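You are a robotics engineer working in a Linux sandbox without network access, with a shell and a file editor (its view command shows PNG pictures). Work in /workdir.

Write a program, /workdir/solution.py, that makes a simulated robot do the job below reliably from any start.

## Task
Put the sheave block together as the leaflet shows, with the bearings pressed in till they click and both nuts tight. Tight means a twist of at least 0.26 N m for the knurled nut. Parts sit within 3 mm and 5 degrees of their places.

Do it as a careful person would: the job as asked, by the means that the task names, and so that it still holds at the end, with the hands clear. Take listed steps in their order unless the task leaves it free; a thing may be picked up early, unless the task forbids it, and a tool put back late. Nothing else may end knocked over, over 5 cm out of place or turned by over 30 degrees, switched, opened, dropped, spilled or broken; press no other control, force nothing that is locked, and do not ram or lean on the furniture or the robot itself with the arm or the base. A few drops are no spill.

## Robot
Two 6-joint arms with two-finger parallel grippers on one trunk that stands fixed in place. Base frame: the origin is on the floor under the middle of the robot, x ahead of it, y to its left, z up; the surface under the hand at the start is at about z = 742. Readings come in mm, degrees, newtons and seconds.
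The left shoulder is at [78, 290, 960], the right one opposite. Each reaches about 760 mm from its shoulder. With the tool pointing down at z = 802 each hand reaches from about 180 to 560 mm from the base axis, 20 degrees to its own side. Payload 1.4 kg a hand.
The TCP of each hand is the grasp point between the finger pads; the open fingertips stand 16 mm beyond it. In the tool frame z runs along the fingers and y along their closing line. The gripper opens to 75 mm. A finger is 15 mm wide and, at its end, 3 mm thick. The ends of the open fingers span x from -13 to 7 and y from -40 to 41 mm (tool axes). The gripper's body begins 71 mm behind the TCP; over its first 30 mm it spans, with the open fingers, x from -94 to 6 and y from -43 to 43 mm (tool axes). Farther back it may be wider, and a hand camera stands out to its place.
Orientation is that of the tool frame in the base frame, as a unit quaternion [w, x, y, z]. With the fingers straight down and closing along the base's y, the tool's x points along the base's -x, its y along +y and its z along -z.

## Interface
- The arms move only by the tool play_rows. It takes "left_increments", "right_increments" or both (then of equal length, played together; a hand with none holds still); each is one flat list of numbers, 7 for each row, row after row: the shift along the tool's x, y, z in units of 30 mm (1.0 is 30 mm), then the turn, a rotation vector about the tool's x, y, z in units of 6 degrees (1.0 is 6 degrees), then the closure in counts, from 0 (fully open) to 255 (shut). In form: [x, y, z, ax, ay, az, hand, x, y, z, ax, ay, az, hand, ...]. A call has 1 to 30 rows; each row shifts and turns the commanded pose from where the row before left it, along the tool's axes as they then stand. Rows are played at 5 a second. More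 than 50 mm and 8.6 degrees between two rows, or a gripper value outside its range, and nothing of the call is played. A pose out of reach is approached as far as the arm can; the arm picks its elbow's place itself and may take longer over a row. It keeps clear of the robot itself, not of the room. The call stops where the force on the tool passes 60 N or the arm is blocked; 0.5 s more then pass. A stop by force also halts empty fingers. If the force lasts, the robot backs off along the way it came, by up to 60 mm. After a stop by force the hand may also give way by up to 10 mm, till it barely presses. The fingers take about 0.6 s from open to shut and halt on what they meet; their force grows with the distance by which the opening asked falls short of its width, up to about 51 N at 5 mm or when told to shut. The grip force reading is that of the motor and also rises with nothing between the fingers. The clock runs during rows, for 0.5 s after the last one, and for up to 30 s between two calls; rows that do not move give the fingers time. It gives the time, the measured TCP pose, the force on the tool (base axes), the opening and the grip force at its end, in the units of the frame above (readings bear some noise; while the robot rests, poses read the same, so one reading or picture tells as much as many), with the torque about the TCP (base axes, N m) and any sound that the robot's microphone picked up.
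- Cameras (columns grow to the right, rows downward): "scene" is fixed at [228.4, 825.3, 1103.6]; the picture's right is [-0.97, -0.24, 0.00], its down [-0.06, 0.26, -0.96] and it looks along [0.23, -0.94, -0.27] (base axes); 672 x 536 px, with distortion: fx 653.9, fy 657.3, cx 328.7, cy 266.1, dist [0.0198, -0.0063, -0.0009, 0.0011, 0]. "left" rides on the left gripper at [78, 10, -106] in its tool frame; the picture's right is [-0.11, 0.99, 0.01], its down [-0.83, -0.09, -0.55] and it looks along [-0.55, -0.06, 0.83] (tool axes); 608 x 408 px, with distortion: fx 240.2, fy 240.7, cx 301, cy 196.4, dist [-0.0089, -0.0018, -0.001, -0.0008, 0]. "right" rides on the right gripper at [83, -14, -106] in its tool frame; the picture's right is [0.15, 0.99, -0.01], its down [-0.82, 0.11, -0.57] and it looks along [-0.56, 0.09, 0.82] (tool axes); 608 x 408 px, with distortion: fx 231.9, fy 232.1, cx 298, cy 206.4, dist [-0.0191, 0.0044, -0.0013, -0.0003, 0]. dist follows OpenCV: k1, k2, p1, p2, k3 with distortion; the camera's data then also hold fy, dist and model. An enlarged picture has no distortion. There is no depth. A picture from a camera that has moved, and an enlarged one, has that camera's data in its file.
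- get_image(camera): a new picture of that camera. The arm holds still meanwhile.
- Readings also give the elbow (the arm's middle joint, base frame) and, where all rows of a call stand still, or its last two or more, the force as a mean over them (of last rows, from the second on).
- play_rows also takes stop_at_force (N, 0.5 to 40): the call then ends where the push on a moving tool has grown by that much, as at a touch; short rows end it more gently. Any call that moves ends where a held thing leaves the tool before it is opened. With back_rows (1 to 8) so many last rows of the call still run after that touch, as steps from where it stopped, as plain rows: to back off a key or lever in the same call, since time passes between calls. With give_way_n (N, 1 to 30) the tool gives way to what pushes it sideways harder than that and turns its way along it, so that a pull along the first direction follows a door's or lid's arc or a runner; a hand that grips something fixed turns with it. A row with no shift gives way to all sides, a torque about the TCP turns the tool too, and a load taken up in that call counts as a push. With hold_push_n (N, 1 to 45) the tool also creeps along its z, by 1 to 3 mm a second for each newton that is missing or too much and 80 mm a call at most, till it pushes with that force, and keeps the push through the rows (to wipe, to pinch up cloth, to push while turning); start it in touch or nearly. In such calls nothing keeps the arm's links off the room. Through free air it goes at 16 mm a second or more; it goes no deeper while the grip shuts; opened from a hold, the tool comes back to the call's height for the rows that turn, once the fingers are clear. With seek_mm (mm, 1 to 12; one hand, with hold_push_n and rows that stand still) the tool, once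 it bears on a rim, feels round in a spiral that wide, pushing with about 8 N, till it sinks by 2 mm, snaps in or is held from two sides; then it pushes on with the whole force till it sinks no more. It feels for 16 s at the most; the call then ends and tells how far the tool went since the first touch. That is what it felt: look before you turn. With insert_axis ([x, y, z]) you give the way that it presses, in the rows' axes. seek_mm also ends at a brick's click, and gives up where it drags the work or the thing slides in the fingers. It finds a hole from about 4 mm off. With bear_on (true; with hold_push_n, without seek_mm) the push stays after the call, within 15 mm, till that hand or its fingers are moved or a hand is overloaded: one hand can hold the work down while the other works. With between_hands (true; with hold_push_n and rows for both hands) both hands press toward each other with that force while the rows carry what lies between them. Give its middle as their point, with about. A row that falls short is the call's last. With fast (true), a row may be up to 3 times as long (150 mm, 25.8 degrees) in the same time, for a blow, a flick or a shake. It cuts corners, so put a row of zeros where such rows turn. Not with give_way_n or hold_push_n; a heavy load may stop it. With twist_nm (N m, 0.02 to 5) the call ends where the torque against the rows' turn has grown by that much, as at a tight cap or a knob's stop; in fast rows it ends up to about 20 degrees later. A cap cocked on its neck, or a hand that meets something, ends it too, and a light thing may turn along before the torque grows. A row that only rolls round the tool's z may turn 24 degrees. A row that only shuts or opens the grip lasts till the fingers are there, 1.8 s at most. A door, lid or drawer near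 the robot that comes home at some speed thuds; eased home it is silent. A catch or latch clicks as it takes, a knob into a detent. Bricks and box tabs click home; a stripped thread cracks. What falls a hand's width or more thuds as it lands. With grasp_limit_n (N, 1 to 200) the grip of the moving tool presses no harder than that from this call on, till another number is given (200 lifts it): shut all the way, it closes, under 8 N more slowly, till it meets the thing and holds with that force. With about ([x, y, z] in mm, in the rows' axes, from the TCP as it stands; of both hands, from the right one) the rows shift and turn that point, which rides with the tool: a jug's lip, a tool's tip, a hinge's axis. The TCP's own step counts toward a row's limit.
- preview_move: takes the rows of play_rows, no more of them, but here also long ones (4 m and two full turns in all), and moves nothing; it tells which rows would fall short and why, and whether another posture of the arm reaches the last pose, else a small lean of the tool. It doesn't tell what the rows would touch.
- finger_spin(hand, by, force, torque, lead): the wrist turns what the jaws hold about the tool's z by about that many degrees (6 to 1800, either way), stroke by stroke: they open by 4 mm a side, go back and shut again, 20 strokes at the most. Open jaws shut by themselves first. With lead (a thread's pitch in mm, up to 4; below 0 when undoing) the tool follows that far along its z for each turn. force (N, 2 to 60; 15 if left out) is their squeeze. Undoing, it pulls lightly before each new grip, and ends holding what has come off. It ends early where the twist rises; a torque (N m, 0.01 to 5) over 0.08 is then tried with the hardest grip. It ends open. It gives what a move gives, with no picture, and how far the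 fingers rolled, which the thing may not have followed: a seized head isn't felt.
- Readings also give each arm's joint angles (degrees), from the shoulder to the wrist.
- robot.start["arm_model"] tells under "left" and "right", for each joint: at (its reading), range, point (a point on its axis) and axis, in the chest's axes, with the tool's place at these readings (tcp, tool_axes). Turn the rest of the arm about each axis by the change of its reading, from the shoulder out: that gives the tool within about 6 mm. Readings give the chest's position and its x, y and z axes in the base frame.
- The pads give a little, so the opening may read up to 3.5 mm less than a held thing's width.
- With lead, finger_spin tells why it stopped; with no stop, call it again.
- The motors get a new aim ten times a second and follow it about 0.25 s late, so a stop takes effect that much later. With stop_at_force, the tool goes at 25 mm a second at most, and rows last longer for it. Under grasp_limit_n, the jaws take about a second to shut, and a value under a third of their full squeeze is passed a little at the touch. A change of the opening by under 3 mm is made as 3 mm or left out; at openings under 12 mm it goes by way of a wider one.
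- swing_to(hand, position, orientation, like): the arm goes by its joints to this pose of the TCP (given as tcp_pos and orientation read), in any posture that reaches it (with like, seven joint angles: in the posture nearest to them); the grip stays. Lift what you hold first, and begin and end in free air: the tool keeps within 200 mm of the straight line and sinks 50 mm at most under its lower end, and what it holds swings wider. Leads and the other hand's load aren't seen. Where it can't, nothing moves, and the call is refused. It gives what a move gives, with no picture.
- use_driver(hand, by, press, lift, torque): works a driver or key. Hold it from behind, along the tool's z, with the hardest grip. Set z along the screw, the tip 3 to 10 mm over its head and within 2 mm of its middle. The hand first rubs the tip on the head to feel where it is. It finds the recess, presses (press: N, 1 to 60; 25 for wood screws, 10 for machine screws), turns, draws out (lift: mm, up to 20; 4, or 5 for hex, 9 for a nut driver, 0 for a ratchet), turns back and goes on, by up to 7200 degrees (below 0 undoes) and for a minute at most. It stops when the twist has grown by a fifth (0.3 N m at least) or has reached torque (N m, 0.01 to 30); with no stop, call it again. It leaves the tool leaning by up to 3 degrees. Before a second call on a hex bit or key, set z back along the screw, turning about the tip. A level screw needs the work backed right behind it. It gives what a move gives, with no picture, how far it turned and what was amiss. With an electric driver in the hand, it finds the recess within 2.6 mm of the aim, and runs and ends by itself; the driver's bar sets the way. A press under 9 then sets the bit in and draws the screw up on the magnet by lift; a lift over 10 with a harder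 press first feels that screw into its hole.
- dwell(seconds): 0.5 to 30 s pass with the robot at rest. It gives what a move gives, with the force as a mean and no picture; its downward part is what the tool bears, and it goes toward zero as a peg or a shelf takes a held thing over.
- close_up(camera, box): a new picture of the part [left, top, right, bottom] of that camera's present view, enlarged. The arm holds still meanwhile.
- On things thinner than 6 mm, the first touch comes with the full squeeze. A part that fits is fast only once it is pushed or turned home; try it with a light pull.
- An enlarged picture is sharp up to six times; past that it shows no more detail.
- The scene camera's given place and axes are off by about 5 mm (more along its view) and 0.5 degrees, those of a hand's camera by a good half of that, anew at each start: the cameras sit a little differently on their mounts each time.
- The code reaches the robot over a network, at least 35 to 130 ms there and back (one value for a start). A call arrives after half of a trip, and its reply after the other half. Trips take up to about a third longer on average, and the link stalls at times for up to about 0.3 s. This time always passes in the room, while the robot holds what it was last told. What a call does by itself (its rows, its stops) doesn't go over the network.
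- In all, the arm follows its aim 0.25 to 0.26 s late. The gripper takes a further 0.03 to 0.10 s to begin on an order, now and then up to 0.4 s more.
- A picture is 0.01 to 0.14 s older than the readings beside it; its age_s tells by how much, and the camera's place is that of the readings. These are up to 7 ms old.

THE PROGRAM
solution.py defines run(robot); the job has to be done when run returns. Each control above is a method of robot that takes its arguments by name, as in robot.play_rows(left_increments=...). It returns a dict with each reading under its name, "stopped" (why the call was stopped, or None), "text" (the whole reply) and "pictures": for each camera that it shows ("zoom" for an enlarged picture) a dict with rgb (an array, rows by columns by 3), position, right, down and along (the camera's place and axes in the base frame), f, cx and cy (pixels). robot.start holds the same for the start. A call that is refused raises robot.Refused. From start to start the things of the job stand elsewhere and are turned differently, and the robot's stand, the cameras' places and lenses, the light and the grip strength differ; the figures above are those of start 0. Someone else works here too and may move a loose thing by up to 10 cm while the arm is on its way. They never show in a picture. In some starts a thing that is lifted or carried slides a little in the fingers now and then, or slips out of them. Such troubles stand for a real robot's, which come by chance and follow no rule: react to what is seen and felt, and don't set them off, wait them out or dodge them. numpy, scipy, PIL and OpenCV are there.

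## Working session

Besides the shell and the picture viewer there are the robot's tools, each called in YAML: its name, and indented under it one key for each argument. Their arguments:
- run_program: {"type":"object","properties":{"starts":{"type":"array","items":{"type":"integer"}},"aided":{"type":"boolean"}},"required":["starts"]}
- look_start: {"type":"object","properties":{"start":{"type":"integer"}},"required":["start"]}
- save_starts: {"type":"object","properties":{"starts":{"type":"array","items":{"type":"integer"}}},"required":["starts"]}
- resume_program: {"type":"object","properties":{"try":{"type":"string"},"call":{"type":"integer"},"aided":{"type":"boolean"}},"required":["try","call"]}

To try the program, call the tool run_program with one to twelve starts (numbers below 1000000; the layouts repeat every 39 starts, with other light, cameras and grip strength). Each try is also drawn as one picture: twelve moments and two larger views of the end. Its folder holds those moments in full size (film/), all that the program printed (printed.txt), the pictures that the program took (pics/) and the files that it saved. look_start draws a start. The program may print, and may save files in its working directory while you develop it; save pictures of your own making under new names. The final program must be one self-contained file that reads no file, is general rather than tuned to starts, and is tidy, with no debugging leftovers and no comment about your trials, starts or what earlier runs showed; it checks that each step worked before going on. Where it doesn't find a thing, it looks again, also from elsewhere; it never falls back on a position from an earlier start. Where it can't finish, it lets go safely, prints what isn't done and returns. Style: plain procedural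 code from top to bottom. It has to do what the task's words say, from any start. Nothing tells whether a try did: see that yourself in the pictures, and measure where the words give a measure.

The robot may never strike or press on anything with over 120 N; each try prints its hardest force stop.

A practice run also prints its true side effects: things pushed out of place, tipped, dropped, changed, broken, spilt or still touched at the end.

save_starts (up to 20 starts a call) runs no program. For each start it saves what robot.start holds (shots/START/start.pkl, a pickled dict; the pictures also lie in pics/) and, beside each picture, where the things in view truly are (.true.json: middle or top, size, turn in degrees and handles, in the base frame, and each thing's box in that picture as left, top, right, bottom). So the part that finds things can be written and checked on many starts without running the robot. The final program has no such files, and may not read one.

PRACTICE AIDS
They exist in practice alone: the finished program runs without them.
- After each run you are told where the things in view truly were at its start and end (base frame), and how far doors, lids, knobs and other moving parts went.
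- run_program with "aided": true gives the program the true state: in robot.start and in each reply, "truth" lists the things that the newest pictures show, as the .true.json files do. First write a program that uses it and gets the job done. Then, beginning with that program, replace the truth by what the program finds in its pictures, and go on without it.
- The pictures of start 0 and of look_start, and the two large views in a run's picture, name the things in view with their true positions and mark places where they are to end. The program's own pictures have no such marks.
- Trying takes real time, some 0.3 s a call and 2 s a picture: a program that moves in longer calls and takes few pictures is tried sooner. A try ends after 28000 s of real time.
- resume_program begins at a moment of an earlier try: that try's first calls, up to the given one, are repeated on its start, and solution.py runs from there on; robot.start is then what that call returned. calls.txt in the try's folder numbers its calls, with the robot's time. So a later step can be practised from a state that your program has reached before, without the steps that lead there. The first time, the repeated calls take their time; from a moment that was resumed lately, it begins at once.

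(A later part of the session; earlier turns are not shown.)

```bash
cd /workdir && cat src/40_calib.py src/45_find.py src/50_plan.py
```

```text
# ---------------------------------------------------------------- calibration
def find_fingertips(arm, views):
    """Finds how the camera sits on the hand, from pictures of the open fingers on varied grounds."""
    view = dict(views[0], rgb=np.uint8(np.mean([v["rgb"] for v in views], axis=0)),
                free=views[0]["filled"])
    outline = ([(back, 0, z) for z, back, _ in FINGER[3::-1]] + [(FINGER_FRONT, 0, FINGER[0][0])]
               + [(FINGER_FRONT, thick, z) for z, _, thick in FINGER[:3]])
    lines = [[(x, side * (view["gap"] / 2 + y), z) for x, y, z in ends]
             for side in (-1, 1) for ends in zip(outline, outline[1:])]
    fingers = {"shape": {"lines": lines}, "pose": view["tool"]}
    pose = search_pose([view], fingers, [], grid((14, 0.5), (10, 0.5), 0, 0, 0, 0), 1.5)
    pose, share, certainty = refine_pose([view], fingers, [], pose, ERROR_SPREAD[MOUNT_ERRORS],
                                         (8, 6, 4, 3, 2, 1.5, 1, 1))
    if share < 0.5:
        raise Trouble(f"the {arm['name']} camera does not show the fingertips")

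    def mount_error(change):
        return six_of(invert(arm["mount"]) @ invert(pose @ small_pose(change)) @ view["camera"])

    found = mount_error(np.zeros(6))
    back = np.linalg.inv([(mount_error(nudge) - found) / 1e-4 for nudge in np.eye(6) * 1e-4])
    arm["errors"][MOUNT_ERRORS] = arm["prior"][0][MOUNT_ERRORS] = found
    arm["prior"][1][MOUNT_ERRORS, MOUNT_ERRORS] = back @ certainty @ back.T
    arm["blur"] = 0.004


def features(view):
    """Rays to the picture's keypoints, in the camera's frame, and their descriptors."""
    if "features" not in view:
        grey = cv2.cvtColor(view["rgb"], cv2.COLOR_RGB2GRAY)
        mask = cv2.erode(view["free"], np.ones((9, 9), np.uint8))
        points, words = cv2.SIFT_create(1000, contrastThreshold=0.025).detectAndCompute(grey, mask)
        pixels = np.array([point.pt for point in points]).reshape(-1, 2) - 0.25
        rays = np.c_[(pixels - view["centre"]) / view["f"], np.ones(len(pixels))]
        words = np.zeros((0, 128), np.float32) if words is None else words
        view["features"] = rays, unit(np.sqrt(words)).astype(np.float32)
    return view["features"]


def match_views(first, second):
    """Pairs of rays that point at the same spots from two places."""
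    (rays_a, words_a), (rays_b, words_b) = features(first), features(second)
    if min(len(rays_a), len(rays_b)) < 20:
        return (), ()
    likeness = words_a @ words_b.T
    rows, best = np.arange(len(likeness)), likeness.argmax(axis=1)
    mutual, top = likeness.argmax(axis=0)[best] == rows, likeness[rows, best].copy()
    likeness[rows, best] = 0
    clear = mutual & (1 - top < 0.6 * (1 - likeness.max(axis=1)))
    if clear.sum() < 15:
        return (), ()
    a, b = rays_a[clear], rays_b[best[clear]]
    _, good = cv2.findEssentialMat(a[:, :2], b[:, :2], np.eye(3), cv2.RANSAC, 0.99,
                                   1.2 / min(first["f"], second["f"]), 200)
    if good is None or good.sum() < 12:
        return (), ()
    chosen = np.flatnonzero(good)
    chosen = chosen[::1 + len(chosen) // 60]
    return unit(a[chosen]), unit(b[chosen])


def ray_misses(cameras_a, rays_a, cameras_b, rays_b, heights):
    """The angles by which pairs of rays fail to meet, and to meet at their known heights."""
    a = np.einsum("nij,nj->ni", cameras_a[:, :3, :3], rays_a)
    b = np.einsum("nij,nj->ni", cameras_b[:, :3, :3], rays_b)
    eye_a, eye_b = cameras_a[:, :3, 3], cameras_b[:, :3, 3]
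    plane_a, plane_b = np.cross(unit(eye_b - eye_a), a), np.cross(unit(eye_b - eye_a), b)
    gaps = np.sum(plane_a * b, axis=1) / np.sqrt(np.sum(plane_a**2 + plane_b**2, axis=1))
    far_a, far_b = (heights - eye_a[:, 2]) / a[:, 2], (heights - eye_b[:, 2]) / b[:, 2]
    apart = eye_a + far_a[:, None] * a - eye_b - far_b[:, None] * b
    apart = np.sum(apart * unit(np.cross(plane_a, UP)), axis=1)
    return np.where(np.isnan(heights), gaps, apart / np.hypot(far_a / a[:, 2], far_b / b[:, 2]))


def link_views(job, view):
    """Adds a wide picture, and what it has in common with the earlier ones, to the calibration."""
    for other in job["stations"]:
        apart = np.linalg.norm(view["camera"][:3, 3] - other["camera"][:3, 3])
        for a, b in zip(*(match_views(view, other) if apart > 30 else ((), ()))):
            job["links"].append([len(job["stations"]), other["station"], *a, *b, np.nan])
    view["station"] = len(job["stations"])
    job["stations"].append(view)


def calibrate(job, more_links=()):
    """Finds the errors of both arms, and the table's height, such that all the linked rays meet.

    A link holds two stations, a ray from each, and the spot's height over the table, if known.
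    """
    views, links = job["stations"], np.array([*job["links"], *more_links])
    if len(links) < 200:
        raise Trouble("the pictures have too little in common to calibrate the arms")
    i, j, a, b = links[:, 0].astype(int), links[:, 1].astype(int), links[:, 2:5], links[:, 5:8]
    shared, rows = 2 * len(ERROR_MEAN) + 1, np.arange(len(links))

    def cameras_at(values):
        errors = dict(zip(("left", "right"), values[1:shared].reshape(2, -1)))
        return np.array([true_pose(v["arm"], v["q"], v["play"], errors[v["arm"]["name"]])
                         @ v["arm"]["mount"] @ small_pose(errors[v["arm"]["name"]][MOUNT_ERRORS])
                         @ small_pose(stray) for v, stray in zip(views, values[shared:].reshape(-1, 6))])

    strays = np.tile(CAMERA_STRAY, len(views))
    values = np.hstack([job["table"], *(arm["errors"] for arm in job["arms"]), 0 * strays])
    mean = np.hstack([job["table"], *(arm["prior"][0] for arm in job["arms"]), 0 * strays])
    trust = block_diag(0.01, *(arm["prior"][1] for arm in job["arms"]), np.diag(strays**-2))
    for noise in (0.03, 0.02, 0.01, 0.005, 0.003, 0.002, 0.001, 0.001, 0.001):
        cameras, heights = cameras_at(values), values[0] + links[:, 8]
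        misses = ray_misses(cameras[i], a, cameras[j], b, heights)
        slopes = np.zeros((len(links), len(values)))
        for k, nudge in enumerate(np.eye(shared, len(values)) * 1e-5):
            moved = cameras_at(values + nudge)
            slopes[:, k] = ray_misses(moved[i], a, moved[j], b, heights + nudge[0]) - misses
        for k, nudge in enumerate(np.eye(6) * 1e-5, shared):
            moved = cameras @ small_pose(nudge)
            slopes[rows, k + 6 * i] = ray_misses(moved[i], a, cameras[j], b, heights) - misses
            slopes[rows, k + 6 * j] = ray_misses(cameras[i], a, moved[j], b, heights) - misses
        slopes /= 1e-5
        weighted = slopes.T / (noise**2 + misses**2)
        values -= np.linalg.solve(weighted @ slopes + trust, weighted @ misses + trust @ (values - mean))
    if np.median(np.abs(misses)) > 0.15 * DEG:
        raise Trouble("the pictures do not agree with the arms' readings")
    job["table"] = values[0]
    for arm, errors in zip(job["arms"], values[1:shared].reshape(2, -1)):
        arm["errors"] = errors
    for view in views + job["views"]:
        place_view(view)
    return misses, values[shared:].reshape(-1, 6)


# ---------------------------------------------------------------- finding the parts
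def height_of(thing):
    return max(solid[-1] for key in ("drums", "slabs", "rings") for solid in thing["shape"].get(key, []))


def views_of(views, thing):
    """The pictures that show the thing best, one from each station."""
    place, best = thing["pose"][:3, 3], {}
    for view in sorted(views, key=lambda v: np.linalg.norm(project(v, place) - v["free"].shape[::-1] / np.array(2))):
        if np.linalg.norm(view["camera"][:3, 3] - place) < 700 and in_picture(view, project(view, place), 15):
            best.setdefault(view["station"], view)
    return list(best.values())


def part_links(job, things):
    """Links for the calibration, from the tops of round parts whose height over the table is known."""
    links = []
    for thing in things:
        rays = []
        for view in views_of(job["views"], thing) if "slabs" not in thing["shape"] else []:
            pose, share, _ = refine_pose([view], thing, things, thing["pose"], [3, 3] + [1e-4] * 4)
            if share > 0.55:
                rays.append((view["station"], unit(apply(invert(view["camera"]) @ pose, height_of(thing) * UP))))
        links += [[i, j, *a, *b, height] for (i, a), (j, b) in combinations(rays, 2)
                  for height in (np.nan, thing["rest"] + height_of(thing))]
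    return links


# ---------------------------------------------------------------- choosing how to hold a part
def obstacles(job, place, *leave_out):
    """Points on all that stands near this place."""
    points = [job["clutter"]]
    for thing in job["things"]:
        if not any(thing is other for other in leave_out):
            points.append(apply(thing["pose"], shape_edges(thing["shape"], (0, 999, 0), 4)[:, :3]))
    points = np.vstack(points)
    return points[np.linalg.norm(points[:, :2] - place[:2], axis=1) < 260]


def clearance(job, arm, tool, gaps, points):
    """The hand's distance from these points, while the opening goes from one gap to the other."""
    x, y, z = apply(invert(tool), points).T
    levels, backs, thicks = np.array(FINGER[::-1]).T
    eye = arm["mount"][:3, 3]
    outside = np.array([
        [np.maximum(0.75 * (np.interp(z, levels, backs) - x), x - FINGER_FRONT),
         np.maximum(gaps[0] / 2 - abs(y), abs(y) - gaps[1] / 2 - np.interp(z, levels, thicks)),
         np.maximum(z - levels[-1], levels[0] - z)],
        [abs(x + 44) - 54, abs(y) - 47, abs(z + 95) - 38],
        [np.hypot(x + 44, y) - 80, -99 + 0 * y, abs(z + 180) - 55],
        [abs(x - eye[0] / 2) - eye[0] / 2, abs(y - eye[1]) - 12, abs(z - eye[2] + 10) - 15],
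        [np.sqrt((x - eye[0] - 6) ** 2 + (y - eye[1]) ** 2 + (z - eye[2] + 10) ** 2) - 25,
         -99 + 0 * y, -99 + 0 * y]])
    distances = np.linalg.norm(np.maximum(outside, 0), axis=1) + np.minimum(outside.max(axis=1), 0)
    return distances.min(initial=apply(tool, eye)[2] - 25 - job["table"])


def opening_for(thing):
    return min(GRIPS[thing["kind"]][0] + 12, FULL_GAP - 2)


def grip_pose(thing, pose, heading, tilt, along=0.0):
    return hand_pose(apply(pose, [along, 0, GRIPS[thing["kind"]][1]]), heading, tilt)


def best_heading(job, arm, thing, pose, tilt, along, points):
    """The cost of the best way to hold the thing at this pose with this tilt, and its heading."""
    bearing, best = bearing_from(arm, pose[:3, 3]), (np.inf, 0.0)
    headings = bearing + np.arange(-105, 106, 15) * DEG
    if thing["kind"] == "cover":
        headings = wrap(yaw_of(pose) + np.array([0, np.pi]))
    for heading in headings[np.argsort(abs(headings - bearing))]:
        tool = grip_pose(thing, pose, heading, tilt, along)
        above = shifted(tool, (job["table"] + CARRY_HEIGHT - pose[2, 3]) * UP)
        room = min(joint_room(arm, tool), joint_room(arm, above))
        cost = 0.5 * abs(heading - bearing) + 3 * np.exp(-room / (5 * DEG))
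        if room > 0 and cost < best[0]:
            gaps = GRIPS[thing["kind"]][0], opening_for(thing)
            free = min(clearance(job, arm, at, gaps, points) for at in (tool, above))
            if free > 1:
                best = min(best, (cost + 10 * np.exp(-free / 3), heading))
    return best


def plan_carry(job, thing, goal, arms=None):
    """The cheapest way to take the thing from where it is to the goal with one hand."""
    ends = [(pose, obstacles(job, pose[:3, 3], thing)) for pose in (thing["pose"], goal)]
    best = {"cost": np.inf}
    for arm in arms or job["arms"]:
        for tilt in TILTS:
            for along in (0, -15, 15, -27, 27) if thing["kind"] == "cover" else (0,):
                cost = ((tilt - TILTS[0]) / (14 * DEG)) ** 2 + abs(along) / 15
                if cost < best["cost"]:
                    take, put = (best_heading(job, arm, thing, pose, tilt, along, points)
                                 for pose, points in ends)
                    if cost + take[0] + put[0] < best["cost"]:
                        best = {"cost": cost + take[0] + put[0], "arm": arm, "tilt": tilt,
                                "along": along, "take": take[1], "put": put[1], "thing": thing}
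    return best
```

```bash
cd /workdir && cat src/60_hands.py; cat dev/tail_log.py dev/tail_resume.py dev/tail_a1.py
```

```text
# ---------------------------------------------------------------- looking closely
def outline_of(thing):
    return apply(thing["pose"], shape_edges(thing["shape"], (0, 999, 0), 4)[:, :3])


def look_at(job, arm, thing, reach):
    """Finds a thing that stands within `reach` of its place; tells whether it was there."""
    view = zoom_on(job, arm, outline_of(thing), reach + 4)
    turns = (reach / 100, 0.012) if "slabs" in thing["shape"] else 0
    pose = search_pose([view], thing, job["things"], grid((reach, 1), (reach, 1), 0, 0, 0, turns), 1.2)
    lean = (0.4 if turns else 0.1) * DEG
    pose, share, certainty = refine_pose([view], thing, job["things"], pose, [20, 20, 0.7, lean, lean, 0.2],
                                 (5, 3, 2, 1.5, 1, 1))
    trace("look", job, view, thing, pose, share)  #D
    if share > 0.45:
        thing["pose"] = pose
    return share > 0.45


def look_at_held(job, arm):
    """Finds how the held part sits between the fingers."""
    thing = arm["held"]
    view = zoom_on(job, arm, outline_of(thing), 8)
    pose = search_pose([view], thing, job["things"], grid((4, 0.5), (1, 0.5), 0, 0, 0, 0), 0.8)
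    pose, share, _ = refine_pose([view], thing, job["things"], pose, [3, 1, 0.7, 0.3 * DEG, 2 * DEG, 0.01],
                                 (3, 2, 1.5, 1, 1))
    trace("held", job, view, thing, pose, share)  #D
    thing["pose"], arm["hold"] = pose, invert(tool_pose(arm)) @ pose


# ---------------------------------------------------------------- handling
def raised(job, arm, tool):
    """The pose at or over this one where the hand and its load pass over all the parts."""
    lowest = (tool @ arm["hold"])[2, 3] if arm["held"] else apply(tool, PINCH)[2] - 8
    return shifted(tool, max(job["table"] + CARRY_HEIGHT - lowest, 0) * UP)


def travel(job, arm, goal):
    for other in job["arms"]:
        if other is not arm and not other.get("parked"):
            park(job, other)
    arm["parked"] = False
    move(job, arm, raised(job, arm, tool_pose(arm)), raised(job, arm, goal), goal)


def park(job, arm):
    bearing = arm["side"] * 50 * DEG
    spot = arm["base"] + [250 * np.cos(bearing), 250 * np.sin(bearing), 80]
    here = tool_pose(arm)
    toward = bearing_from(arm, here[:3, 3])
    between = hand_pose(arm["base"] + [270 * np.cos(toward), 270 * np.sin(toward), 40], toward, 15 * DEG)
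    move(job, arm, raised(job, arm, here), between, hand_pose(spot, bearing, 20 * DEG), step=40)
    arm["parked"] = True


def pick(job, plan):
    arm, thing = plan["arm"], plan["thing"]
    width = GRIPS[thing["kind"]][0]

    def grip():
        return grip_pose(thing, thing["pose"], plan["take"], plan["tilt"], plan["along"])

    arm["grip"] = FULL_GAP
    travel(job, arm, raised(job, arm, grip()))
    if not look_at(job, arm, thing, 6):
        raise Trouble(f"the {thing['kind']} is not where it was")
    arm["grip"] = opening_for(thing)
    move(job, arm, shifted(grip(), (height_of(thing) - GRIPS[thing["kind"]][1] + 14) * UP), step=15)
    if not look_at(job, arm, thing, 4):
        raise Trouble(f"the {thing['kind']} is not where it was")
    for _ in range(3):
        move(job, arm, grip(), step=8)
        miss = apply(tool_pose(arm), PINCH) - apply(grip(), PINCH)
        trace("at grip", turn("z", -plan["take"]) @ miss)  #D
        if np.all(abs(miss) < (1.5, 1.5, 1.5)):
            break
    set_grip(job, arm, 0, grasp_limit_n=25)
    trace("shut", arm["gap"], job["reply"][arm["name"] + "_gripper_force"])  #D
    if not width - 4 < arm["gap"] < width + 2:
        raise Trouble(f"the fingers closed to {arm['gap']} mm on the {thing['kind']}")
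    pose = thing["pose"] if thing["kind"] == "cover" else make_pose(thing["pose"][:3, 3], turn("z", plan["take"]))
    arm["held"], arm["hold"] = thing, invert(tool_pose(arm)) @ pose
    arm["hold"][1, 3] = 0
    move(job, arm, raised(job, arm, tool_pose(arm)), step=15)
    look_at_held(job, arm)


def tool_over(job, arm, plan, x, height):
    """The tool's pose with the held part's foot at this height over a post of the plate."""
    plate = job["plate"]["pose"]
    yaw = plan["put"] - yaw_of(plate)
    if arm["held"]["kind"] == "cover":
        yaw = np.pi * round((yaw + (arm["hold"][1, 1] < 0) * np.pi) / np.pi)
    return plate @ make_pose((x, 0, height), turn("z", yaw)) @ invert(arm["hold"])


def held_offset(job, arm, x):
    """Where the held part's foot is, from the foot of a post."""
    return arm["held"]["pose"][:3, 3] - apply(job["plate"]["pose"], (x, 0, 0))


def peck(job, arm, tool, rise, depth):
    """Comes straight down through this pose, with every joint already on its way when it gets there."""
    poses = [shifted(tool, height * UP) for height in np.linspace(rise, -depth, 1 + round((rise + depth) / 2.5))]
    way = np.where(joints_for(arm, poses[-1]) - joints_for(arm, poses[0]) > -0.1 * DEG, 1.0, -1.0)
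    aims = [joints_for(arm, pose, way) + way * arm["lag"] for pose in poses]
    swing(job, arm, aims[0] - way * (2 * arm["lag"] + 0.5 * DEG))
    play(job, arm, aims[:1] + aims)


def miss_on_post(job, arm, x, top):
    """How far the held part, which rests on a post, is seen to stand off it: a shift and a turn."""
    look_at(job, arm, job["plate"], 4)
    look_at_held(job, arm)
    pose, miss = arm["held"]["pose"], held_offset(job, arm, x) - top * UP
    ray = pose[:3, 3] - (tool_pose(arm) @ camera_mount(arm))[:3, 3]
    yaw = wrap(yaw_of(pose) - yaw_of(job["plate"]["pose"]), np.pi) * (arm["held"]["kind"] == "cover")
    return (miss - ray * np.clip(miss[2], -1, 1) / ray[2]) * (1, 1, 0), yaw


def thread_on(job, plan, x, top, floor):
    """Brings the held part over its post and lowers it to just over `floor`."""
    arm = plan["arm"]
    frame = turn("z", -bearing_from(arm, job["plate"]["pose"][:3, 3]))  #D
    travel(job, arm, tool_over(job, arm, plan, x, top + 10))
    steady(job, arm)
    look_at(job, arm, job["plate"], 5)
    look_at_held(job, arm)
    goal = tool_over(job, arm, plan, x, top) @ arm["hold"]
    for count in range(14):
        peck(job, arm, goal @ invert(arm["hold"]), 8, 10)
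        trace("peck", frame @ held_offset(job, arm, x) - top * UP, frame @ job["reply"][arm["name"] + "_ft_force"])  #D
        if held_offset(job, arm, x)[2] < top - 5:
            break
        miss, yaw = miss_on_post(job, arm, x, top)
        trace("miss", frame @ miss, yaw / DEG, frame @ held_offset(job, arm, x) - top * UP)  #D
        wish = turn("z", 2.4 * count) @ (0.12 * count, 0, 0)
        goal = make_pose(goal[:3, 3] + 0.8 * (wish - miss), turn("z", -0.8 * yaw) @ goal[:3, :3])
    else:
        raise Trouble(f"the {arm['held']['kind']} does not go onto its post")
    bias = np.clip(held_offset(job, arm, x), -1.5, 1.5) * (0.6, 0.6, 0)
    for level in [THREAD_END - 10] * (floor < THREAD_END - 10 < top - 20) + [floor]:
        move(job, arm, shifted(tool_over(job, arm, plan, x, level), bias), step=6)
        trace("lower", level, frame @ held_offset(job, arm, x), frame @ job["reply"][arm["name"] + "_ft_force"])  #D
        if held_offset(job, arm, x)[2] > level + 5:
            break


def build_in(job, thing, x, height):
    """Makes a part that is home a piece of the wall plate's shape."""
    shape = dict(job["plate"]["shape"])
    for key, solids in thing["shape"].items():
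        shift = {"slabs": (0, 0, height, height), "rings": (x, 0, 0, height)}.get(key, (x, 0, 0, height, height))
        shape[key] = shape.get(key, []) + [tuple(np.add(solid, shift)) for solid in solids]
    job["plate"]["shape"] = shape
    job["things"] = [other for other in job["things"] if other is not thing]


def let_go(job, arm):
    thing, arm["held"] = arm["held"], None
    play(job, arm, [arm["q"]] * 3, [arm["grip"]] + [opening_for(thing)] * 2)
    move(job, arm, raised(job, arm, tool_pose(arm)), step=15)


def height_over_seat(job, arm, thing):
    """How far over its seat a part is seen on its post; infinite if it is not seen there."""
    look_at(job, arm, job["plate"], 5)
    seat = thing["pose"] = job["plate"]["pose"] @ thing["seat"]
    view = zoom_on(job, arm, np.vstack([outline_of(thing), outline_of(thing) + 12 * UP]), 4)
    pose = search_pose([view], thing, job["things"], grid((1, 0.5), (1, 0.5), (6, 0.5), 0, 0, 0), 0.8)
    pose, share, _ = refine_pose([view], thing, job["things"], pose, [0.4, 0.4, 5, DEG, DEG, 0.01])
    trace("seat", job, view, thing, pose, share)  #D
    return pose[2, 3] - seat[2, 3] if share > 0.4 else np.inf


def pushing(arm, point, newtons):
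    """How far the motors have to aim past where they stand to press down on this point."""
    return -newtons * jacobian(arm, arm["q"], point)[2] / JOINT_STIFFNESS


def press_home(job, thing):
    """Presses a bearing into its sheave with the fingertips on its flange; tells whether it clicked."""
    plan = plan_carry(job, thing, thing["pose"])
    arm, corner = plan["arm"], np.array([FINGER_FRONT - 1, 0, FINGER[0][0]])

    def tips_at(height):
        tool = hand_pose(apply(thing["pose"], height * UP), plan["put"], plan["tilt"])
        return tool @ make_pose(PINCH - corner)

    arm["grip"] = 20
    travel(job, arm, tips_at(28))
    look_at(job, arm, job["plate"], 5)
    move(job, arm, tips_at(22), tips_at(11), step=4)
    set_grip(job, arm, 0, grasp_limit_n=25)
    rest, clicked = arm["aim"], False
    frame = turn("z", -arm["q"][0])  #D
    trace("press", arm["name"], plan["tilt"] / DEG, arm["gap"], frame @ (apply(tool_pose(arm), corner) - thing["pose"][:3, 3]))  #D
    for _ in range(14):
        step = pushing(arm, apply(tool_pose(arm), corner), 2.0)
        play(job, arm, [arm["aim"] + k * step for k in (1, 2, 3)])
        clicked = "click" in job["reply"]["text"]
        trace(" ", frame @ (apply(tool_pose(arm), corner) - thing["pose"][:3, 3]), frame @ job["reply"][arm["name"] + "_ft_force"], (arm["aim"] - arm["q"]) / DEG)  #D
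        if clicked or np.linalg.norm(job["reply"][arm["name"] + "_ft_force"]) > 50:
            break
    play(job, arm, list(np.linspace(arm["aim"], rest, 6)) + [rest] * 2, [0] * 6 + [22] * 2)
    move(job, arm, raised(job, arm, tool_pose(arm)), step=15)
    return clicked




import pickle, time as _time, traceback, base64, zlib
np.set_printoptions(precision=2,suppress=True,linewidth=200)
_SPY=[None]
def _strip(r): return {k:(v if k!='pictures' else {c:{a:b for a,b in p.items() if a!='rgb'} for c,p in v.items()}) for k,v in r.items()}
class Spy:
    def __init__(s,robot):
        s.r=robot; s.start=robot.start; s.Refused=robot.Refused; s.log=[]; s.n=0; s.out=open('dev.txt','w'); _SPY[0]=s; s.cks={}; s.fits=[]; s.t0=_time.time()
    def __getattr__(s,name):
        def f(**kw):
            t=_time.time(); s.n+=1
            r=getattr(s.r,name)(**kw)
            s.log.append((name,kw,_strip(r),_time.time()-t))
            extra=[(k,v) for k,v in r.items() if not k.startswith(('left_','right_','chest','text','time','truth','pictures')) and 'joints allow' not in k and v]
            if extra: trace('TEXT',extra)
            return r
        return f
    def dump(s):
        pickle.dump((_strip(s.start),s.log),open('log.pkl','wb')); pickle.dump(s.cks,open('cks.pkl','wb')); pickle.dump(s.fits,open('fits.pkl','wb')); s.out.flush()
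def trace(tag,*a):
    s=_SPY[0]
    if len(a)>=5 and isinstance(a[0],dict) and 'arms' in a[0]:
        job,view,thing,pose,share=a[:5]
        s.fits.append(pickle.dumps(dict(tag=tag,n=view['n'],view={k:view[k] for k in('f','centre','camera','tool','gap')},thing=thing,pose=pose,share=share,things=job['things'])))
        a=(thing['kind'],'share %.2f'%share,six_of(invert(thing['pose'])@pose)/np.r_[1,1,1,DEG,DEG,DEG])+a[5:]
    print(s.n,tag,*[round(x,2) if isinstance(x,float) else x for x in a],file=s.out,flush=True)
def checkpoint(job,tag=''):
    s=_SPY[0]
    s.cks[s.n]=pickle.dumps({k:([] if k in('views','stations','links') else _strip(v) if k=='reply' else v) for k,v in job.items() if k not in('robot','maps')})
    trace('CHECKPOINT',tag,'t=%d real=%d'%(job['reply']['time'],_time.time()-s.t0))
def restore(robot,blob,n):
    job=pickle.loads(zlib.decompress(base64.b64decode(blob))); job["robot"]=robot; robot.n=n; robot.start["n0"]=n
    for t in job['things']:
        if t['kind'] in SHAPES and t['kind']!='plate': t['shape']=SHAPES[t['kind']]
    for t in list(job['things']):
        if 'seat' in t: build_in(job,t,t['seat'][0,3],{24:25,40:41}.get(t['seat'][2,3],t['seat'][2,3]))
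    return job
KIND={'pulley wall plate':'plate','cover plate':'cover','brass spacer':'spacer','pulley sheave':'sheave','flanged bearing':'bearing','steel pillar':'pillar','keeper roller':'roller','thick washer':'washer','knurled nut':'nut'}
def truth_things(R):
    out={}
    for r in [R.start]+[l[2] for l in R.log]:
        for t in r.get('truth') or []:
            if t['name'] in KIND:
                k=KIND[t['name']]; out.setdefault((k,tuple(t['centre'])),dict(kind=k,shape=SHAPES[k],pose=make_pose(t['centre'][:2]+[t['foot_top_z'][0]],turn('z',t['yaw']*DEG*(k in('plate','cover'))))))
    return list(out.values())
RESUME=None
def run(robot):
    robot=Spy(robot)
    try: main(robot,restore(robot,*RESUME) if RESUME else None)
    except Exception: traceback.print_exc(limit=-3); trace('EXC',traceback.format_exc())
    robot.dump()
RESUME=(b'eJztXAlYE0cbDvchKuCFZ+NNK6bhPrTOImrQIIpVUSyFAAsJhCTk4BIknoimVWu02hOvelWLtRVbj12PorbigbfV/uCBCihYbL1//z0jCdlw/CD6PM4D2c3MN9+88807385+O1m15YoJ0SwiZWtdNZYCebJCG6l1Jb5IBMmwVmMphuOV2EEhioO1fDONZYxAgWV3laiSZRmcqFipHOYkq8RKkUAuF2RoNQ5RcjhWKlEo5apYpXa5VmNFSGo1NpI4UmS5ls+arw0yi9HmaidpXflmfIv5WmE7jVWcMkMG41XM4/20eQvJUguN2XBtaGjouBdYIj74LKU2Ji/IhcQdChEHVE4eWZ9CWqxYYw3L5VK5Qiu0F7bHmxN2pBvrin3plhdUsK3ygz79/FWIcPGHwZbW8cCh6Fj16YViMJd3YPHRd6PBYMmWOT9PCAZ3/S/2sfL9Huy68eLFIb/7IN15VYCLtz06bWfh1B862KH82e7qgyOmAGR+YKpsYwzo0y5/6oFhYcgymZvbezn/BRGhVbG1I/KBbXfOioO37oLnmZI1Z2ZFgkX3Pt6byP4MUc5ZeGKj/4H9nouOrcv5eiyIArLzs6cOA8c1HULbfy8HH61wC/+3WACIblnKxJgF63fKmuwUl7RBDaCOiMERdCiz0Ljdva4rJ5RaiAUJJnT+2kXgffWvmWBkt8iOfMESEMw6OWGb13zw5PCVFcA2B/y+aXzf8xezwe8fzUrfVZJFArWKk0ulMhNaJ0ZcvZ84cwzYnbZUVB0WBj6Tja15fCIVeIyyCfrsYCZS6lY6xXNu+YjA3wvKedt8qe4nyEUyLX+AxlIIi+O0oRgbxSq5lgdkMeNL7m9+prGSyUVSuYlRZ1HpH0GhRcqqLMBqKH11/6/U9IeANSa2j7VvO5TFS/gjeIAteivA8dewjRAoCls/HR7FRcYk5DwZUj0SaUhdWt6xg5PlK3RyB1MW74L3jgVua2xOBrkGArIcpr6To26kN/yuC/D+jGR3ZLH6r7t96asNx6AGu/KaJX5KDzvlyQNQW+NoaiLtvRlqaxxNTRbmPZ49F6mhtsbR1PQW96tN8/44Mlt+YyG0e2v2vn6qMahDeuqoHjUOqHu/vTZ3e/wCDf0+d4tm9nPoqnonzL9yGm1rvDTOFVu+y3k8LAEK9E7rOj0nDIo5t3XR7aIL6LX9bgHz1u1Ge/FmPHZtl9HmeEvTSHvSOMUHOl/Nqg2BgiqXxM99hKLPzsiOufcdCW1//ks8yo9rc7xcatxpe46icD75ocTLrN/YwDTvXp1OurgFdtx869qS8iqorfFyKH7S4360hLRnOoVzALR/eIcvUwJjnI/xbX4cdaCt8dLzqDfFz7XUuLen7CmgcPbwPNv5yJyBgW2Nt6lpZuftvLLMeQ0vtV7LVPAW9ytK5HqwDGprHE1NTkr+hR2bT0JtjaOpacBM1qPNoTlvnD+xDvMPHXg26Q3FzX/jcCuQDxbF2D2A2hpHUxPJbxCI30Iv0GrMUkxEI0atLqz9u+9txO6fzkvKou8Bt2usn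eE37oEApcx7+6M7YNhKich+/XHQbX/c5NRJV8lohIVAlGxCZ7b3WbV80G1kbv8TRxY9uAvCnF48vDruHnjnW+fuzooKMKqw8NzgpONg6oCcHmmelE6rZKlKojSi1ZJvSdzyB6kLS/YnhEv2IFUR035/NLcCGfK8ttuEFWWIpKT66gTxh5C4uk/1ylPV4PM1cb/ePPgzsjT4p7+4pwuQpZNuLjx7qy+UVtFl8KN1OWD8ynV2VT+VIdNvXCgZv7ECQJrd9ufUEahpq9ZQkRgxLFFo8TihWbyWB0ms4/GksY6FJUo5bAS/OWkVR0LJKTlUfBxLGiEZrbNUiDKZKnXWmIvqhAOFLsaCgY7R5iS8VWbkEVer0lgkCGQYupFknsZaJpAnwXHaPI2lUCqOM2nlx6qR+zesrULWiIomTXAdgewNCPuSvewKwrLf8/DXDSxo9QeuB0YODgF/xh4b8/BFNaj4dPn64E/jEbWT2ec7Dp9ASooG9Ouz7ArYMiPlDPxhAqLcvrrn15g+yCn+/ZKO70KNsbIKs6/QUmMlFyUIMU5YEz0W2tSHbUEa1zAkSg0lGRIV9mKOivVYFBzxtW06uNhuMzKu2B/su5Ca0NNfjVg59E68Xb4M7C/5d0by4nVIXMzV8NOfyJEL19fWVNiUgR9+rB3jPf05SA2cukL23Ao6dfjBFHvHJCCtOet9u2QaWPfFUn5BSSckunMNgGb9F5mx5fm2D0A+cuOnNM5/a+8j+xZd7Jl9PgacaGcTljl6AVLVq/87xZcPjQi5aYUGuIWAiWFVQZ+/C4HAouGFHneVwDEpJ099ZToZFevfYBhUF/48N3ok96fgu3TYE3QN/G64/Em1rpzQ9x6zPvSIzdDiXjFgzofm692n5oGQuT+s7O+XAqYP0fZ+4JMNCs6V5HWNygTWfZGooX/NIvG5M+vrkVUxYT2YhvzSN2x+nLUaMY+tDCkYnAv+nS3dl+UUAoLcP4/ckeeHbO/21DlYFUPq8+P3EPqHCgN00U7hsBaMcx7foYnOLQcst91FcYseArXdt0eTaqwgxyXrVocqgkD7Pn9+b97NF2z8dJBfyoiBb+OcjU9v45yvNr2pcbe3uF9tqri4J2nxncXQcKtN5SXfT4a+2LOmRu75AeS8bWP41tAiNH5Xd88RMlbg2DPbi3ckt32ccwSF88vCT77pd1YESbfv6jK+ajIUrS6ZMUNwGS2aEiPwdj0CdXswX6ZMym1zvF9T9pRQOId7ZVwz+zwMEoVHzF2qOoyeybZ74jxkG3R0/fwjzjZZbY63EzXuUZQ9aZzdTu5+8u8hfuBO6702juP8D1z5ZzW7LK8Wamu8MMXPQ9S4n6LsWUDhvDDwpmRPpiIwMPJy8Wi7to9zjqPmUReKn0XUuF+m7BlE4ZwyvPTKrMUD3rj75LdxzrZIbx7ut3HOV5vexjlfbXob53y1ST/OKRzLHHb4MS588sMjlciVeZ/cH7qkCIkOuurzM+cp2Pn36LlRnAfAZkj2j98dWgXsKt6ZNnN0GHlTPpFZn3fsMe2krZXIrwmJdywiipAtp0+t+cfrKbh5ampikvUDcGfld2asW0vBr95da2+bLSfDLOGmom7OtVW1qRsPgk5zzRK6965AgueBX07eLENYSxZV8DdNhjaNrwhjbaoGzue11/7tsQ/cOHKvauf8QoBGOZ3tO2IIetRDXJwwJRdJWdEtaly/a8iwOcFzrCIrwO7EsS8qKxsX2xR+jIfdonmQ+BkeoywWChqIZuZT0czjIjLQJjQuL2UKUwoVPMh/NZ6+ECoXClWmDCTW+m6MGFCNIP/YhsotQ5DOl4rjn8mKEdY308JnHnsHMqsdLDo/ewZy7N5oq/svqsGnpWvPztyXBFiySbPL1hQiCQn2U87LikHuYfRulasE2K981mUCpi9663Xb95/zoMYYSAVrrJSCGDGsFdpqrBWxArFArl2O4Quy7bEurE+0fy6kXYAh11grhSJJwssdpUkiSZxWYyUTC5QwdlQIBTKYiCFbKcSCGEKOB0XUeuKJB40qJ2LKfBYPogKbSq0A31ioIjepuvJQPpmPi5BD8VKWB4WVUpUwpY0VpDtqXJAP6QTRcLVO0NaUINQ4QRiP8lK2ch23Hg9vX8c+eJATwaziOjYgi/m9jZbxP2Kux//IeCVYpbGUSRXGAvAviVf28EzvnHs/A7QQyrpaVg32KgfFbUGjwSazrRO7OGZDY7+VLy0tq0ZyfsqUTsbkrvdyGTdv4hSw1mxX6Wc9B6ATlmR/tj5yErjP/0qZ/4UAuczpduExRtDL4Yf/fjAsFzLBOpbuqYOVUq5SCk3iZM0+uPv8hF1gbReXn86UVuuvDrnZEJWP0HL67bigTO2T9RuJ01IOK5Ra4Sl8StBF5JTAS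Y8/HyGK9lju/uJR13JAFBHB/gsaq1hpKizXCi/hX//E2MBP5DvxWXxLjPzCm/Vo70RMFk+8WJ/megU0hnoFdWlsH0/ON0tD2tYpgFXCyuawJPvputmoEzNLvCr/88kXj/szskSKBKx/cGZho6wv/NsUwj9iJoSc9UAQzYi1A2sOGvCDlQpR+Qgtp18ejDK1TByWNo4fwsd1qeFKekvhczJzs5/b0fIFFCk0lgpYYPpxoB6ABlMT5dRjG9UhirvWMpEYvxaQ5P0LJy9GIL4dD5zxpJz6mOnEdY4mM5/0tKRL4g/FsptJsJ6cLZ/xTLih3r1vH1nejdkN5T9ZcOdBUiOHzyTBTNq5NJVuwbgcW8KAoGkOSJ9glO+hCYahOHDL7jpJsMQ+2EqkzejFcmlUd2h6KWSCWNgYvc6THooH9Q8hmKRPL9rj2TefXh3UL8aJZjDTa0zHQtvT5RMY6TWr18htsqyW8F8GdlbrKXhkGIU3HA9bBgQtSK8Fv/zJ/Vx9s0XoxW+gO8wwyeOoRnWHpFfiaBzqpcQx+KFZJCmcs2HDyKIsRpL0+aE8t6B0NMREktO9ZffTW98H5afRLTDIfcyAoAVJkhH016OOa2+0DElQozAbTM30QUJYkArX8UGUkxl+ibiw8cAx8k4Ou5U6TvkiAwnofXoF7k5LwHW81aDuhBjfmbjbwX9fR9wUEK7OBft3br4Xg06YB+VHMHux32vn9T1VwezF4GW+JbK9rUBQtZ6C/BSDFgxG1DEFZWqZOLQEQd9L9/9kV1z5a+HFuI3qDk1QuVQsrneR5EE9d4dVzu+zu6GlGL3W/z+WYuKkjH3sZcws+5rrFHumajojy27sPPvzcXGru8EC+hejDG4QmsyAoAVZNtdJtGDW7y3CMnW4AZzWdYNpAswR1luKOWD/FgZre9IdEtnNJBRH+ry63MTiSx7tszrsBrPbkux0XSl70AqLL/3kolt8GZeT6QhXr2XiUNAcQnH1bx63e1jNWnmoha6rBnCaeutoWN94d1pq8aW+tD0nxMS1bfu+y0mZVcwkkV34ukzWGl5HradgYoZBCwZWjRaiJq3aEl6n9g/IMzri9VihN8Xr/P8kGf3uv7KoI8wr9AWR9pXTy5lX6P+J6bwvfWare5KJ6XQLxuXQBAYELUiSCxGVd7yXvR4r9CbdxmWTJJnVbJKkpT0WrjRxG2eeMbwk4hozSYou2F1L39PqnoSbY9CCoSeRoEwtk/VbgCQOh4ecS1/WQqtkA7ituUpOzCdJsqbZJPmj5nKCZAkzScLf7ZZyr3wyI0kiA/17926Ne321noKlMw1aMLCqWsCAoAVJYjH5RyuXOS1yuVGHoya7YwImeWzS5QYhSYI2mySwy4MuV01cbiIcFkdcus3sSU4+frIhvbbVLzeQzpMYl2MnMyBowYXr3j2d7g0a1EJrEtQozAZTcxauGpsYWIA/uTWMCPHb8UAVHegZSFakQkH89rocvgOdZ4PdPDnSkSCDeydHXQxpIJXj0PxHcZc//n70dRML5XGToO4z7zAvlA8hN3+TPWt1z8XWRSlZBnJkOpWGMrVMHFrCc63Yyulc2/3Oa7FQ9mtUdyhSWkhUSsN7c0fsv4Pxe/MODd+bX8J/eoaNPjq0c372M8t9ZVGrNq8qTB/hOrxozM9WakgQeunpmNFFw2k5rxBFXE+QMWLmwg/K926CUbtoQn6/E5m/fyclV3l5lvR9/9ZnUwMPRtgwytQycWgJNq3ZN29H9lO9p/2JM8yJS8xH5s29xDjZrku6ZGKxOqfH7Ms/XGe+xAyw3n0u/Wmr298xy6AFw9msRJlaJg4tYf8lir6r7D1vvQ6XmMbOZlhjEytWKZWwsVeasfgWJFYWuTcmVQSn4Y8KNLYKpUApkkqIL1ZikSSJPJPDMnEGsd/KRqGUymQw8QY1JZyu1E6zsMAuT6JkOIDt58HluNvjb/2LUsbKomRSRQB7hpcvl+Plxh7q487hurH9vN05/pGkjFQugiVke5gcl+Ph6e7GxjR4EAd/H2+sFpfD9fCl5PE/qTwWa2gGlu9DlHpin+4cP0oiWZqMaSTLub5kdUIZ15PWgV1vYXlUgkAWwPb04XDJXPzdcDIsm1LPpfMTpSKJki2QJIhhoiueHA83trcX3h8u3htvbxyAlw8Hg+rO9eD4ubE9fDh0W7A4RpqGVcP6hQu7e/oTB3d3Lw430p74ZW4dO3l4+HP8Mche/l5439y5mKW8aDFDU7n7+OIQvNyJ3vn5e5F99dFV0LcVDo8wmAdufFJCZyusnlddU73UUcdWHt4cHyrbiLHIAgNrYT3h4GPgjsGl7OXvi9vL1wP/9PPDEXFfmoI2l5cHYQcPP6KKu4cHIYNblE20oGALxGJpGlvAVqrkErYgR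qpSspVCmK2USsWDFexMtjQeU+PuTdQf6k9UjxXCCiUbs7TopQ2JTmOf/j51RATpBPgZxJBxqY9IN8JMuBUNMujcSGyWWOKzQMuD8vKJtZvGoe5MIHcoZlO7DdBQ0kvwoEXfEs9UYI2j4ZwgaoDiZUJ5Afs3Htj/+M9+p25G88C9Mt72zpllPOTLDdc/fHjiEqxprzc9iHrIdepZDUI/tEGekUtKWNOuzlwhhXfgz3fCqnjIvExc+Uwe+IZ85gNrOhpMmzq/iXeuP3e0uv1iGqd6M4g0wWj6ISefAkbXwHK+o/ZiUJtJedD0ndQTp4AQCnydqUXqE5dSsoJo6mSZkDjB7KI3xyjxveTCGp11h8KxNJk4gTVO9eYaOQS/RQfm+fKP8MBl/LfTT29hq3PC9Cd5SAH5c2pY00F/2pFmLaU6Bh5TfUZtPKnRdqg7Cclm1lO2fzkIVA7GDcMJqdVt+9V0MjIr6wyDc/25STSHBlPPlNEB9cZh2oeU1Sd1ok6mDiJHhpbBSFRn0lIDqyCF0RSa28sdKWFO02YvqS8GJdWgU9WUmg76s5g02y+UbRH6BPqUxlhnSuOyhHgN1Uldb3Vdiqyz27G+nH5xPTkYpneY6r8D10mmEovhDHYa1ms2tXuZftMF6RG4VC91G3sXTqTgk6+2IKSS6MIp9MkkiJKyyBCkaXnoFPI77oTESi2fpbGPl0ox7ktlUZmkjlyqJShPRlbFF5KJd7D1o6YdsXOUwpdYiWXpY+ulw3aRrJp4l5ZJpAc7kJahNj/DidXmeF0KWGKNOb4lNPE+XXHhUVrnbUM4DgolDGPmIrcEGsHz0lYuhng86CLdyRi1Hp6pLON4cqNpnUfr4YmRCxQKNrWHrA4equ9oqA5PfsN4BujZBxqrZrBPepPxZJ2iqvDoQcld2FQ8aBzDeOnsk1tgiKc9RXJqg4spA+U+MgQ0ni7SnXjoGwhmMwAqoA0E1QOUBMOYM2RTGxrqAEIpQNN1I+ZoCMiNLtKdGDAomGHETDFIKRTFJrGpR98mGVTPQH50ke7EVn/EBKXG8VATC5vwrHp4mBgtqzdgTWYQPZBNYVCDjA7W2Se/qXjQ4Qx4TMwwRkZnlRoCajqj0Ug1g4GaweisfKrOFJSu3GRGQ+81NGKNZ7SREWs6oz9CGUaMmdEd48XY6gaOY9NBVZOTzM8QUgBdpDvh6kGCIiAGEz2idaYbQmqXJFHJxRgkPKT2Eo6aTcGhHBumQ2gIB6JR6E7c9OEEqhng0Bf53PwmWKg+q5thoekMg1bfQrDGViaKxdZ/MP4eMJXwovC8xjJOKoG1/A4qzv8AwxHNSQ==',530)
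LOOKOUTS=[(50,330,1045,-35,18,1),(45,400,1045,20,30,0),(25,250,1040,45,25,0),(15,290,1040,-10,15,1),(0,350,1040,-50,30,0),(-30,310,1040,15,17,1),(-10,230,1050,0,20,0)]
def lookout(arm,b,r,z,h,t):
    b=-arm['side']*b*DEG
    return hand_pose(np.r_[arm['base'][:2]+r*np.array([np.cos(b),np.sin(b)]),z],b-arm['side']*h*DEG,t*DEG)
def aided_survey(robot):
    job=new_job(robot)
    wall=[t for t in robot.start['truth'] if 'wall' in t['name']][0]
    for arm in job['arms']: swing(job,arm,joints_for(arm,lookout(arm,*LOOKOUTS[-1][:5])))
    for arm in job['arms']:
        tips=[]
        for L in LOOKOUTS:
            move(job,arm,lookout(arm,*L[:5]),step=40); link_views(job,take_picture(job,arm))
            if L[5]:
                for x in (0,190,380):
                    for y in (0,110): job['views'].append(dict(take_picture(job,arm,[x,y,x+228,y+153]),station=len(job['stations'])-1))
            else: tips.append(zoom_on(job,arm,apply(tool_pose(arm),[[6,-45,5],[6,45,5]]),8))
        find_fingertips(arm,tips)
        c=np.array(wall['centre']);d=np.linalg.norm(c[:2]-arm['base'][:2]);b=bearing_from(arm,c)
        if d<680:
            for r,h,t,z in [(min(d-70,500),0,15,870),(min(d-30,490),70,10,870),(min(d-30,490),-70,10,870),(min(d,580),0,32,860),(330,0,15,880)]:
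                move(job,arm,hand_pose(np.r_[arm['base'][:2]+r*np.array([np.cos(b),np.sin(b)]),z],b+h*DEG,t*DEG),step=40); link_views(job,take_picture(job,arm))
        park(job,arm)
    calibrate(job)
    T=truth_things(robot)
    job['table']=[t for t in T if t['kind']=='plate'][0]['pose'][2,3]
    for t in T:
        t['truth']=t['pose']; t['rest']=t['pose'][2,3]-job['table']
        vs=views_of(job['views'],t)
        p=search_pose(vs,t,[],grid((18,3),(15,3),(12,3),0,0,0),3)
        t['pose'],t['share'],H=refine_pose(vs,t,[],p,[50,50,5,1e-4,1e-4,.05])
    calibrate(job,part_links(job,[t for t in T if t['share']>.5]))
    for t in T:
        vs=views_of(job['views'],t); t['pose'][2,3]=job['table']+t['rest']
        p=search_pose(vs,t,[],grid((12,2),(12,2),0,0,0,0),2)
        t['pose'],t['share'],H=refine_pose(vs,t,[],p,[50,50,.3,1e-4,1e-4,.05])
        trace('seed',t['kind'],t['pose'][:3,3],t['pose'][:3,3]-t['truth'][:3,3],t['share'])
    job['things']=T; job['plate']=[t for t in T if t['kind']=='plate'][0]
    return job
```

```bash
cd /workdir && cat dev/tail_m1.py dev/tail_x6.py dev/mkresume.py; cat runs/019_start0/dev.txt | cut -c1-220 | tail -32
```

```text
def main(robot,job):
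    if job is None:
        job=aided_survey(robot); job['done']=0
    todo=[(k,p,z) for k,ps,z in STEPS for p in ps]
    for kind,post,seat in todo[job['done']:]:
        checkpoint(job,kind)
        if kind=='nut': break
        x=post[0]
        goal=job['plate']['pose']@make_pose((x,0,seat+5*(kind in('bearing','washer'))))
        plan=min((plan_carry(job,t,goal) for t in job['things'] if t['kind']==kind and 'seat' not in t),key=lambda p:p['cost'])
        arm,thing=plan['arm'],plan['thing']
        trace('plan',arm['name'],plan['cost'],np.array([plan['tilt'],plan['take'],plan['put']])/DEG)
        pick(job,plan)
        thread_on(job,plan,post,seat+{'bearing':7,'washer':4}.get(kind,1))
        let_go(job,arm); thing['seat']=make_pose((x,0,seat))
        height_over_seat(job,arm,thing)
        if kind=='bearing':
            press_home(job,thing); height_over_seat(job,[a for a in job['arms'] if not a['parked']][0],thing)
        job['done']+=1
def main(robot,job):
    for a in job['arms']: a['lag']=JOINT_LAG.copy(); steady(job,a)
    x,_,top=AXLES[1]
    goal=job['plate']['pose']@make_pose((x,0,58))
    plan=min((plan_carry(job,t,goal) for t in job['things'] if t['kind']=='nut'),key=lambda p:p['cost'])
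    arm,nut=plan['arm'],plan['thing']; pick(job,plan)
    trace('plan',arm['name'],plan['cost'],np.array([plan['tilt'],plan['take'],plan['put']])/DEG)
    b=bearing_from(arm,goal[:3,3]); frame=turn('z',-b)
    thread_on(job,plan,x,top,64)
    def truth(): return [(t['centre'],t['yaw']) for t in robot.log[-1][2].get('truth') or [] if 'nut' in t['name'] and t['centre'][2]>790 or 'wall' in t['name']]
    def st(tag): trace(tag,frame@held_offset(job,arm,x),frame@job['reply'][arm['name']+'_ft_force'],job['reply'][arm['name']+'_moment'],arm['gap'],(hand_angles(tool_pose(arm))[0]-b)/DEG,(arm['aim']-arm['q'])[5]/DEG)
    height=66.5; h=plan['put']-b
    def at(h,z): return hand_pose(apply(job['plate']['pose'],(x,0,z+9)),b+h,14*DEG)
    def regrip(h0,h1,force):
        nonlocal height
        arm['held']=None
        play(job,arm,[arm['q']]*2,[0,52])
        play(job,arm,lead(arm,[at(a,height) for a in list(np.linspace(h0,h1-.05,10))+[h1,h1]])[0],fast=True); steady(job,arm)
        nut['seat']=make_pose((x,0,height)); d=height_over_seat(job,arm,nut); height+=d if abs(d)<3 else 0
        trace('height',height,truth())
        set_grip(job,arm,0,grasp_limit_n=force)
        arm['held']=nut; nut['pose']=make_pose(apply(job['plate']['pose'],(x,0,height)),turn('z',hand_angles(tool_pose(arm))[0])); arm['hold']=invert(tool_pose(arm))@nut['pose']
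    stuck=0
    for k in range(22):
        regrip(h,90*DEG,6)
        for part in (np.arange(82,-1,-8),np.arange(-6,-90,-8)):
            play(job,arm,lead(arm,[tool_over(job,arm,dict(plan,put=b+a*DEG),x,height-(4 if k<2 else 1)) for a in part])[0]); st('turn')
        h=part[-1]*DEG
        stuck+=height<58.6
        if stuck>1: break
    regrip(h,20*DEG,200)
    push=pushing(arm,nut['pose'][:3,3],15)
    play(job,arm,[arm['aim']+push*s for s in (.25,.5,.75,1)])
    try:
        for a in np.arange(19,-6,-1.5):
            play(job,arm,[joints_for(arm,tool_over(job,arm,dict(plan,put=b+a*DEG),x,height))+push]); st('tight')
    except Trouble as e: trace(str(e))
    let_go(job,arm); nut['seat']=make_pose((x,0,58)); trace('end',height_over_seat(job,arm,nut),truth())
    for r,t,own in ((590,30,1),(550,22,1),(590,30,0)):
        b=22*DEG; frame=turn('z',-b); P=np.r_[arm['base'][:2]+r*np.array([np.cos(b),np.sin(b)]),job['table']]; corner=np.array([6,0,16])
        tool=hand_pose(P,b,t*DEG)@make_pose(PINCH-corner); arm['grip']=14
        travel(job,arm,shifted(tool,20*UP)); steady(job,arm); move(job,arm,shifted(tool,-2*UP),step=5); rest=arm['aim']
        def pr():
            d=six_of(invert(chain(arm,arm['q'])[0])@chain(arm,arm['aim'])[0])
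            trace('press',r,frame@(apply(tool_pose(arm),corner)-P),frame@job['reply'][arm['name']+'_ft_force'],(arm['aim']-arm['q'])[1:4]/DEG,np.linalg.norm(d[:3]),np.linalg.norm(d[3:])/DEG,job['reply']['time'])
        try:
            for k in range(12 if own else 0):
                step=pushing(arm,P,2.0); play(job,arm,[arm['aim']+k*step for k in (1,2)]); pr()
                if job['reply'][arm['name']+'_ft_force'][2]>48: break
            for k in range(0 if own else 3):
                take_readings(job,robot.play_rows(**{arm['name']+'_increments':[0,0,0,0,0,0,207]*15},hold_push_n=40,bear_on=True,insert_axis=(-tool_pose(arm)[2,:3]).tolist())); pr()
        except Trouble as e: trace(str(e))
        swing(job,arm,joints_for(arm,shifted(tool,30*UP)))
import pickle,sys,zlib,base64
run,n='runs/'+sys.argv[1].replace('_','_start'),int(sys.argv[2])
b=pickle.load(open(run+'/cks.pkl','rb'))[n]
open('dev/tail_resume.py','w').write('RESUME=(%r,%d)\n'%(base64.b64encode(zlib.compress(b)),n))
620 turn [-0.14 -0.96 60.72] [ 6.66 -0.26  0.4 ] [0.0, 0.04, 0.12] 31.0 2.16 -0.58
621 turn [ 0.2  -0.81 60.11] [-8.29  0.04  0.2 ] [-0.09, 0.11, 0.09] 31.0 -85.72 -0.56
625 look plate share 0.76 [ 0.36  0.73  0.35  0.17 -0.08  0.  ]
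626 seat nut share 0.81 [-0.9  -0.65 -1.13  0.64 -1.1   0.  ]
626 height 59.62 [([467.0, -6.0, 778.0], -85.0), ([472.0, -60.0, 810.0], -88.0)]
628 turn [-0.85 -0.76 59.3 ] [ 0.43 -0.25 -0.6 ] [-0.05, 0.01, 0.11] 29.9 2.19 -0.63
629 turn [-0.28 -0.21 59.  ] [0.82 0.22 0.1 ] [-0.01, 0.02, 0.09] 29.9 -85.61 -0.68
633 look plate share 0.77 [ 0.22 -0.15  0.19  0.26 -0.2  -0.01]
634 seat nut share 0.76 [-0.58 -0.09 -0.87 -0.22 -1.27 -0.  ]
634 height 58.75 [([467.0, -6.0, 778.0], -85.0), ([472.0, -60.0, 809.0], 97.0)]
636 turn [-0.37  0.02 58.46] [ 0.91 -1.22  1.8 ] [0.03, 0.17, 0.08] 29.3 2.26 -0.65
637 turn [ 0.44  0.13 57.97] [-0.85  0.72 -0.6 ] [-0.09, 0.11, 0.07] 29.3 -85.54 -0.85
641 look plate share 0.76 [-0.51 -0.05  0.03  0.13 -0.05  0.04]
642 seat nut share 0.85 [-0.61 -0.2  -1.03 -0.32 -1.01  0.  ]
642 height 57.71 [([467.0, -6.0, 778.0], -85.0), ([472.0, -60.0, 808.0], -79.0)]
644 turn [-0.4  -0.84 57.74] [7.05 0.21 0.9 ] [-0.15, 0.06, 0.08] 29.9 2.11 -0.59
645 turn [-0.21 -0.94 56.78] [-2.3   1.21 -1.4 ] [-0.09, 0.13, 0.14] 29.9 -85.56 -0.85
649 look plate share 0.75 [ 0.24  0.03  0.    0.1  -0.    0.03]
650 seat nut share 0.85 [-0.86 -0.28 -0.69 -0.13 -0.94  0.  ]
650 height 57.02 [([467.0, -6.0, 778.0], -85.0), ([472.0, -60.0, 808.0], 105.0)]
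652 TEXT [('stopped', 'stopped in row 12 (right hand): the held thing left the tool; the commanded pose is now the measured one'), ('stopped in row 12 (right hand)', 'the held thing left the tool; the commanded pose is n
653 EXC Traceback (most recent call last):
  File "solution.py", line 1083, in run
    try: main(robot,restore(robot,*RESUME) if RESUME else None)
         ~~~~^^^^^^^^^^^^^^^^^^^^^^^^^^^^^^^^^^^^^^^^^^^^^^^^^^
  File "solution.py", line 1113, in main
    play(job,arm,lead(arm,[tool_over(job,arm,dict(plan,put=b+a*DEG),x,height-(4 if k<2 else 1)) for a in part])[0]); st('turn')
    ~~~~^^^^^^^^^^^^^^^^^^^^^^^^^^^^^^^^^^^^^^^^^^^^^^^^^^^^^^^^^^^^^^^^^^^^^^^^^^^^^^^^^^^^^^^^^^^^^^^^^^^^^^^^^^^
  File "solution.py", line 291, in play
    raise Trouble(f"the {arm['name']} arm stopped: {reply['stopped'] or 'out of reach'}")
<run_path>.Trouble: the right arm stopped: stopped in row 12 (right hand): the held thing left the tool; the commanded pose is now the measured one
```

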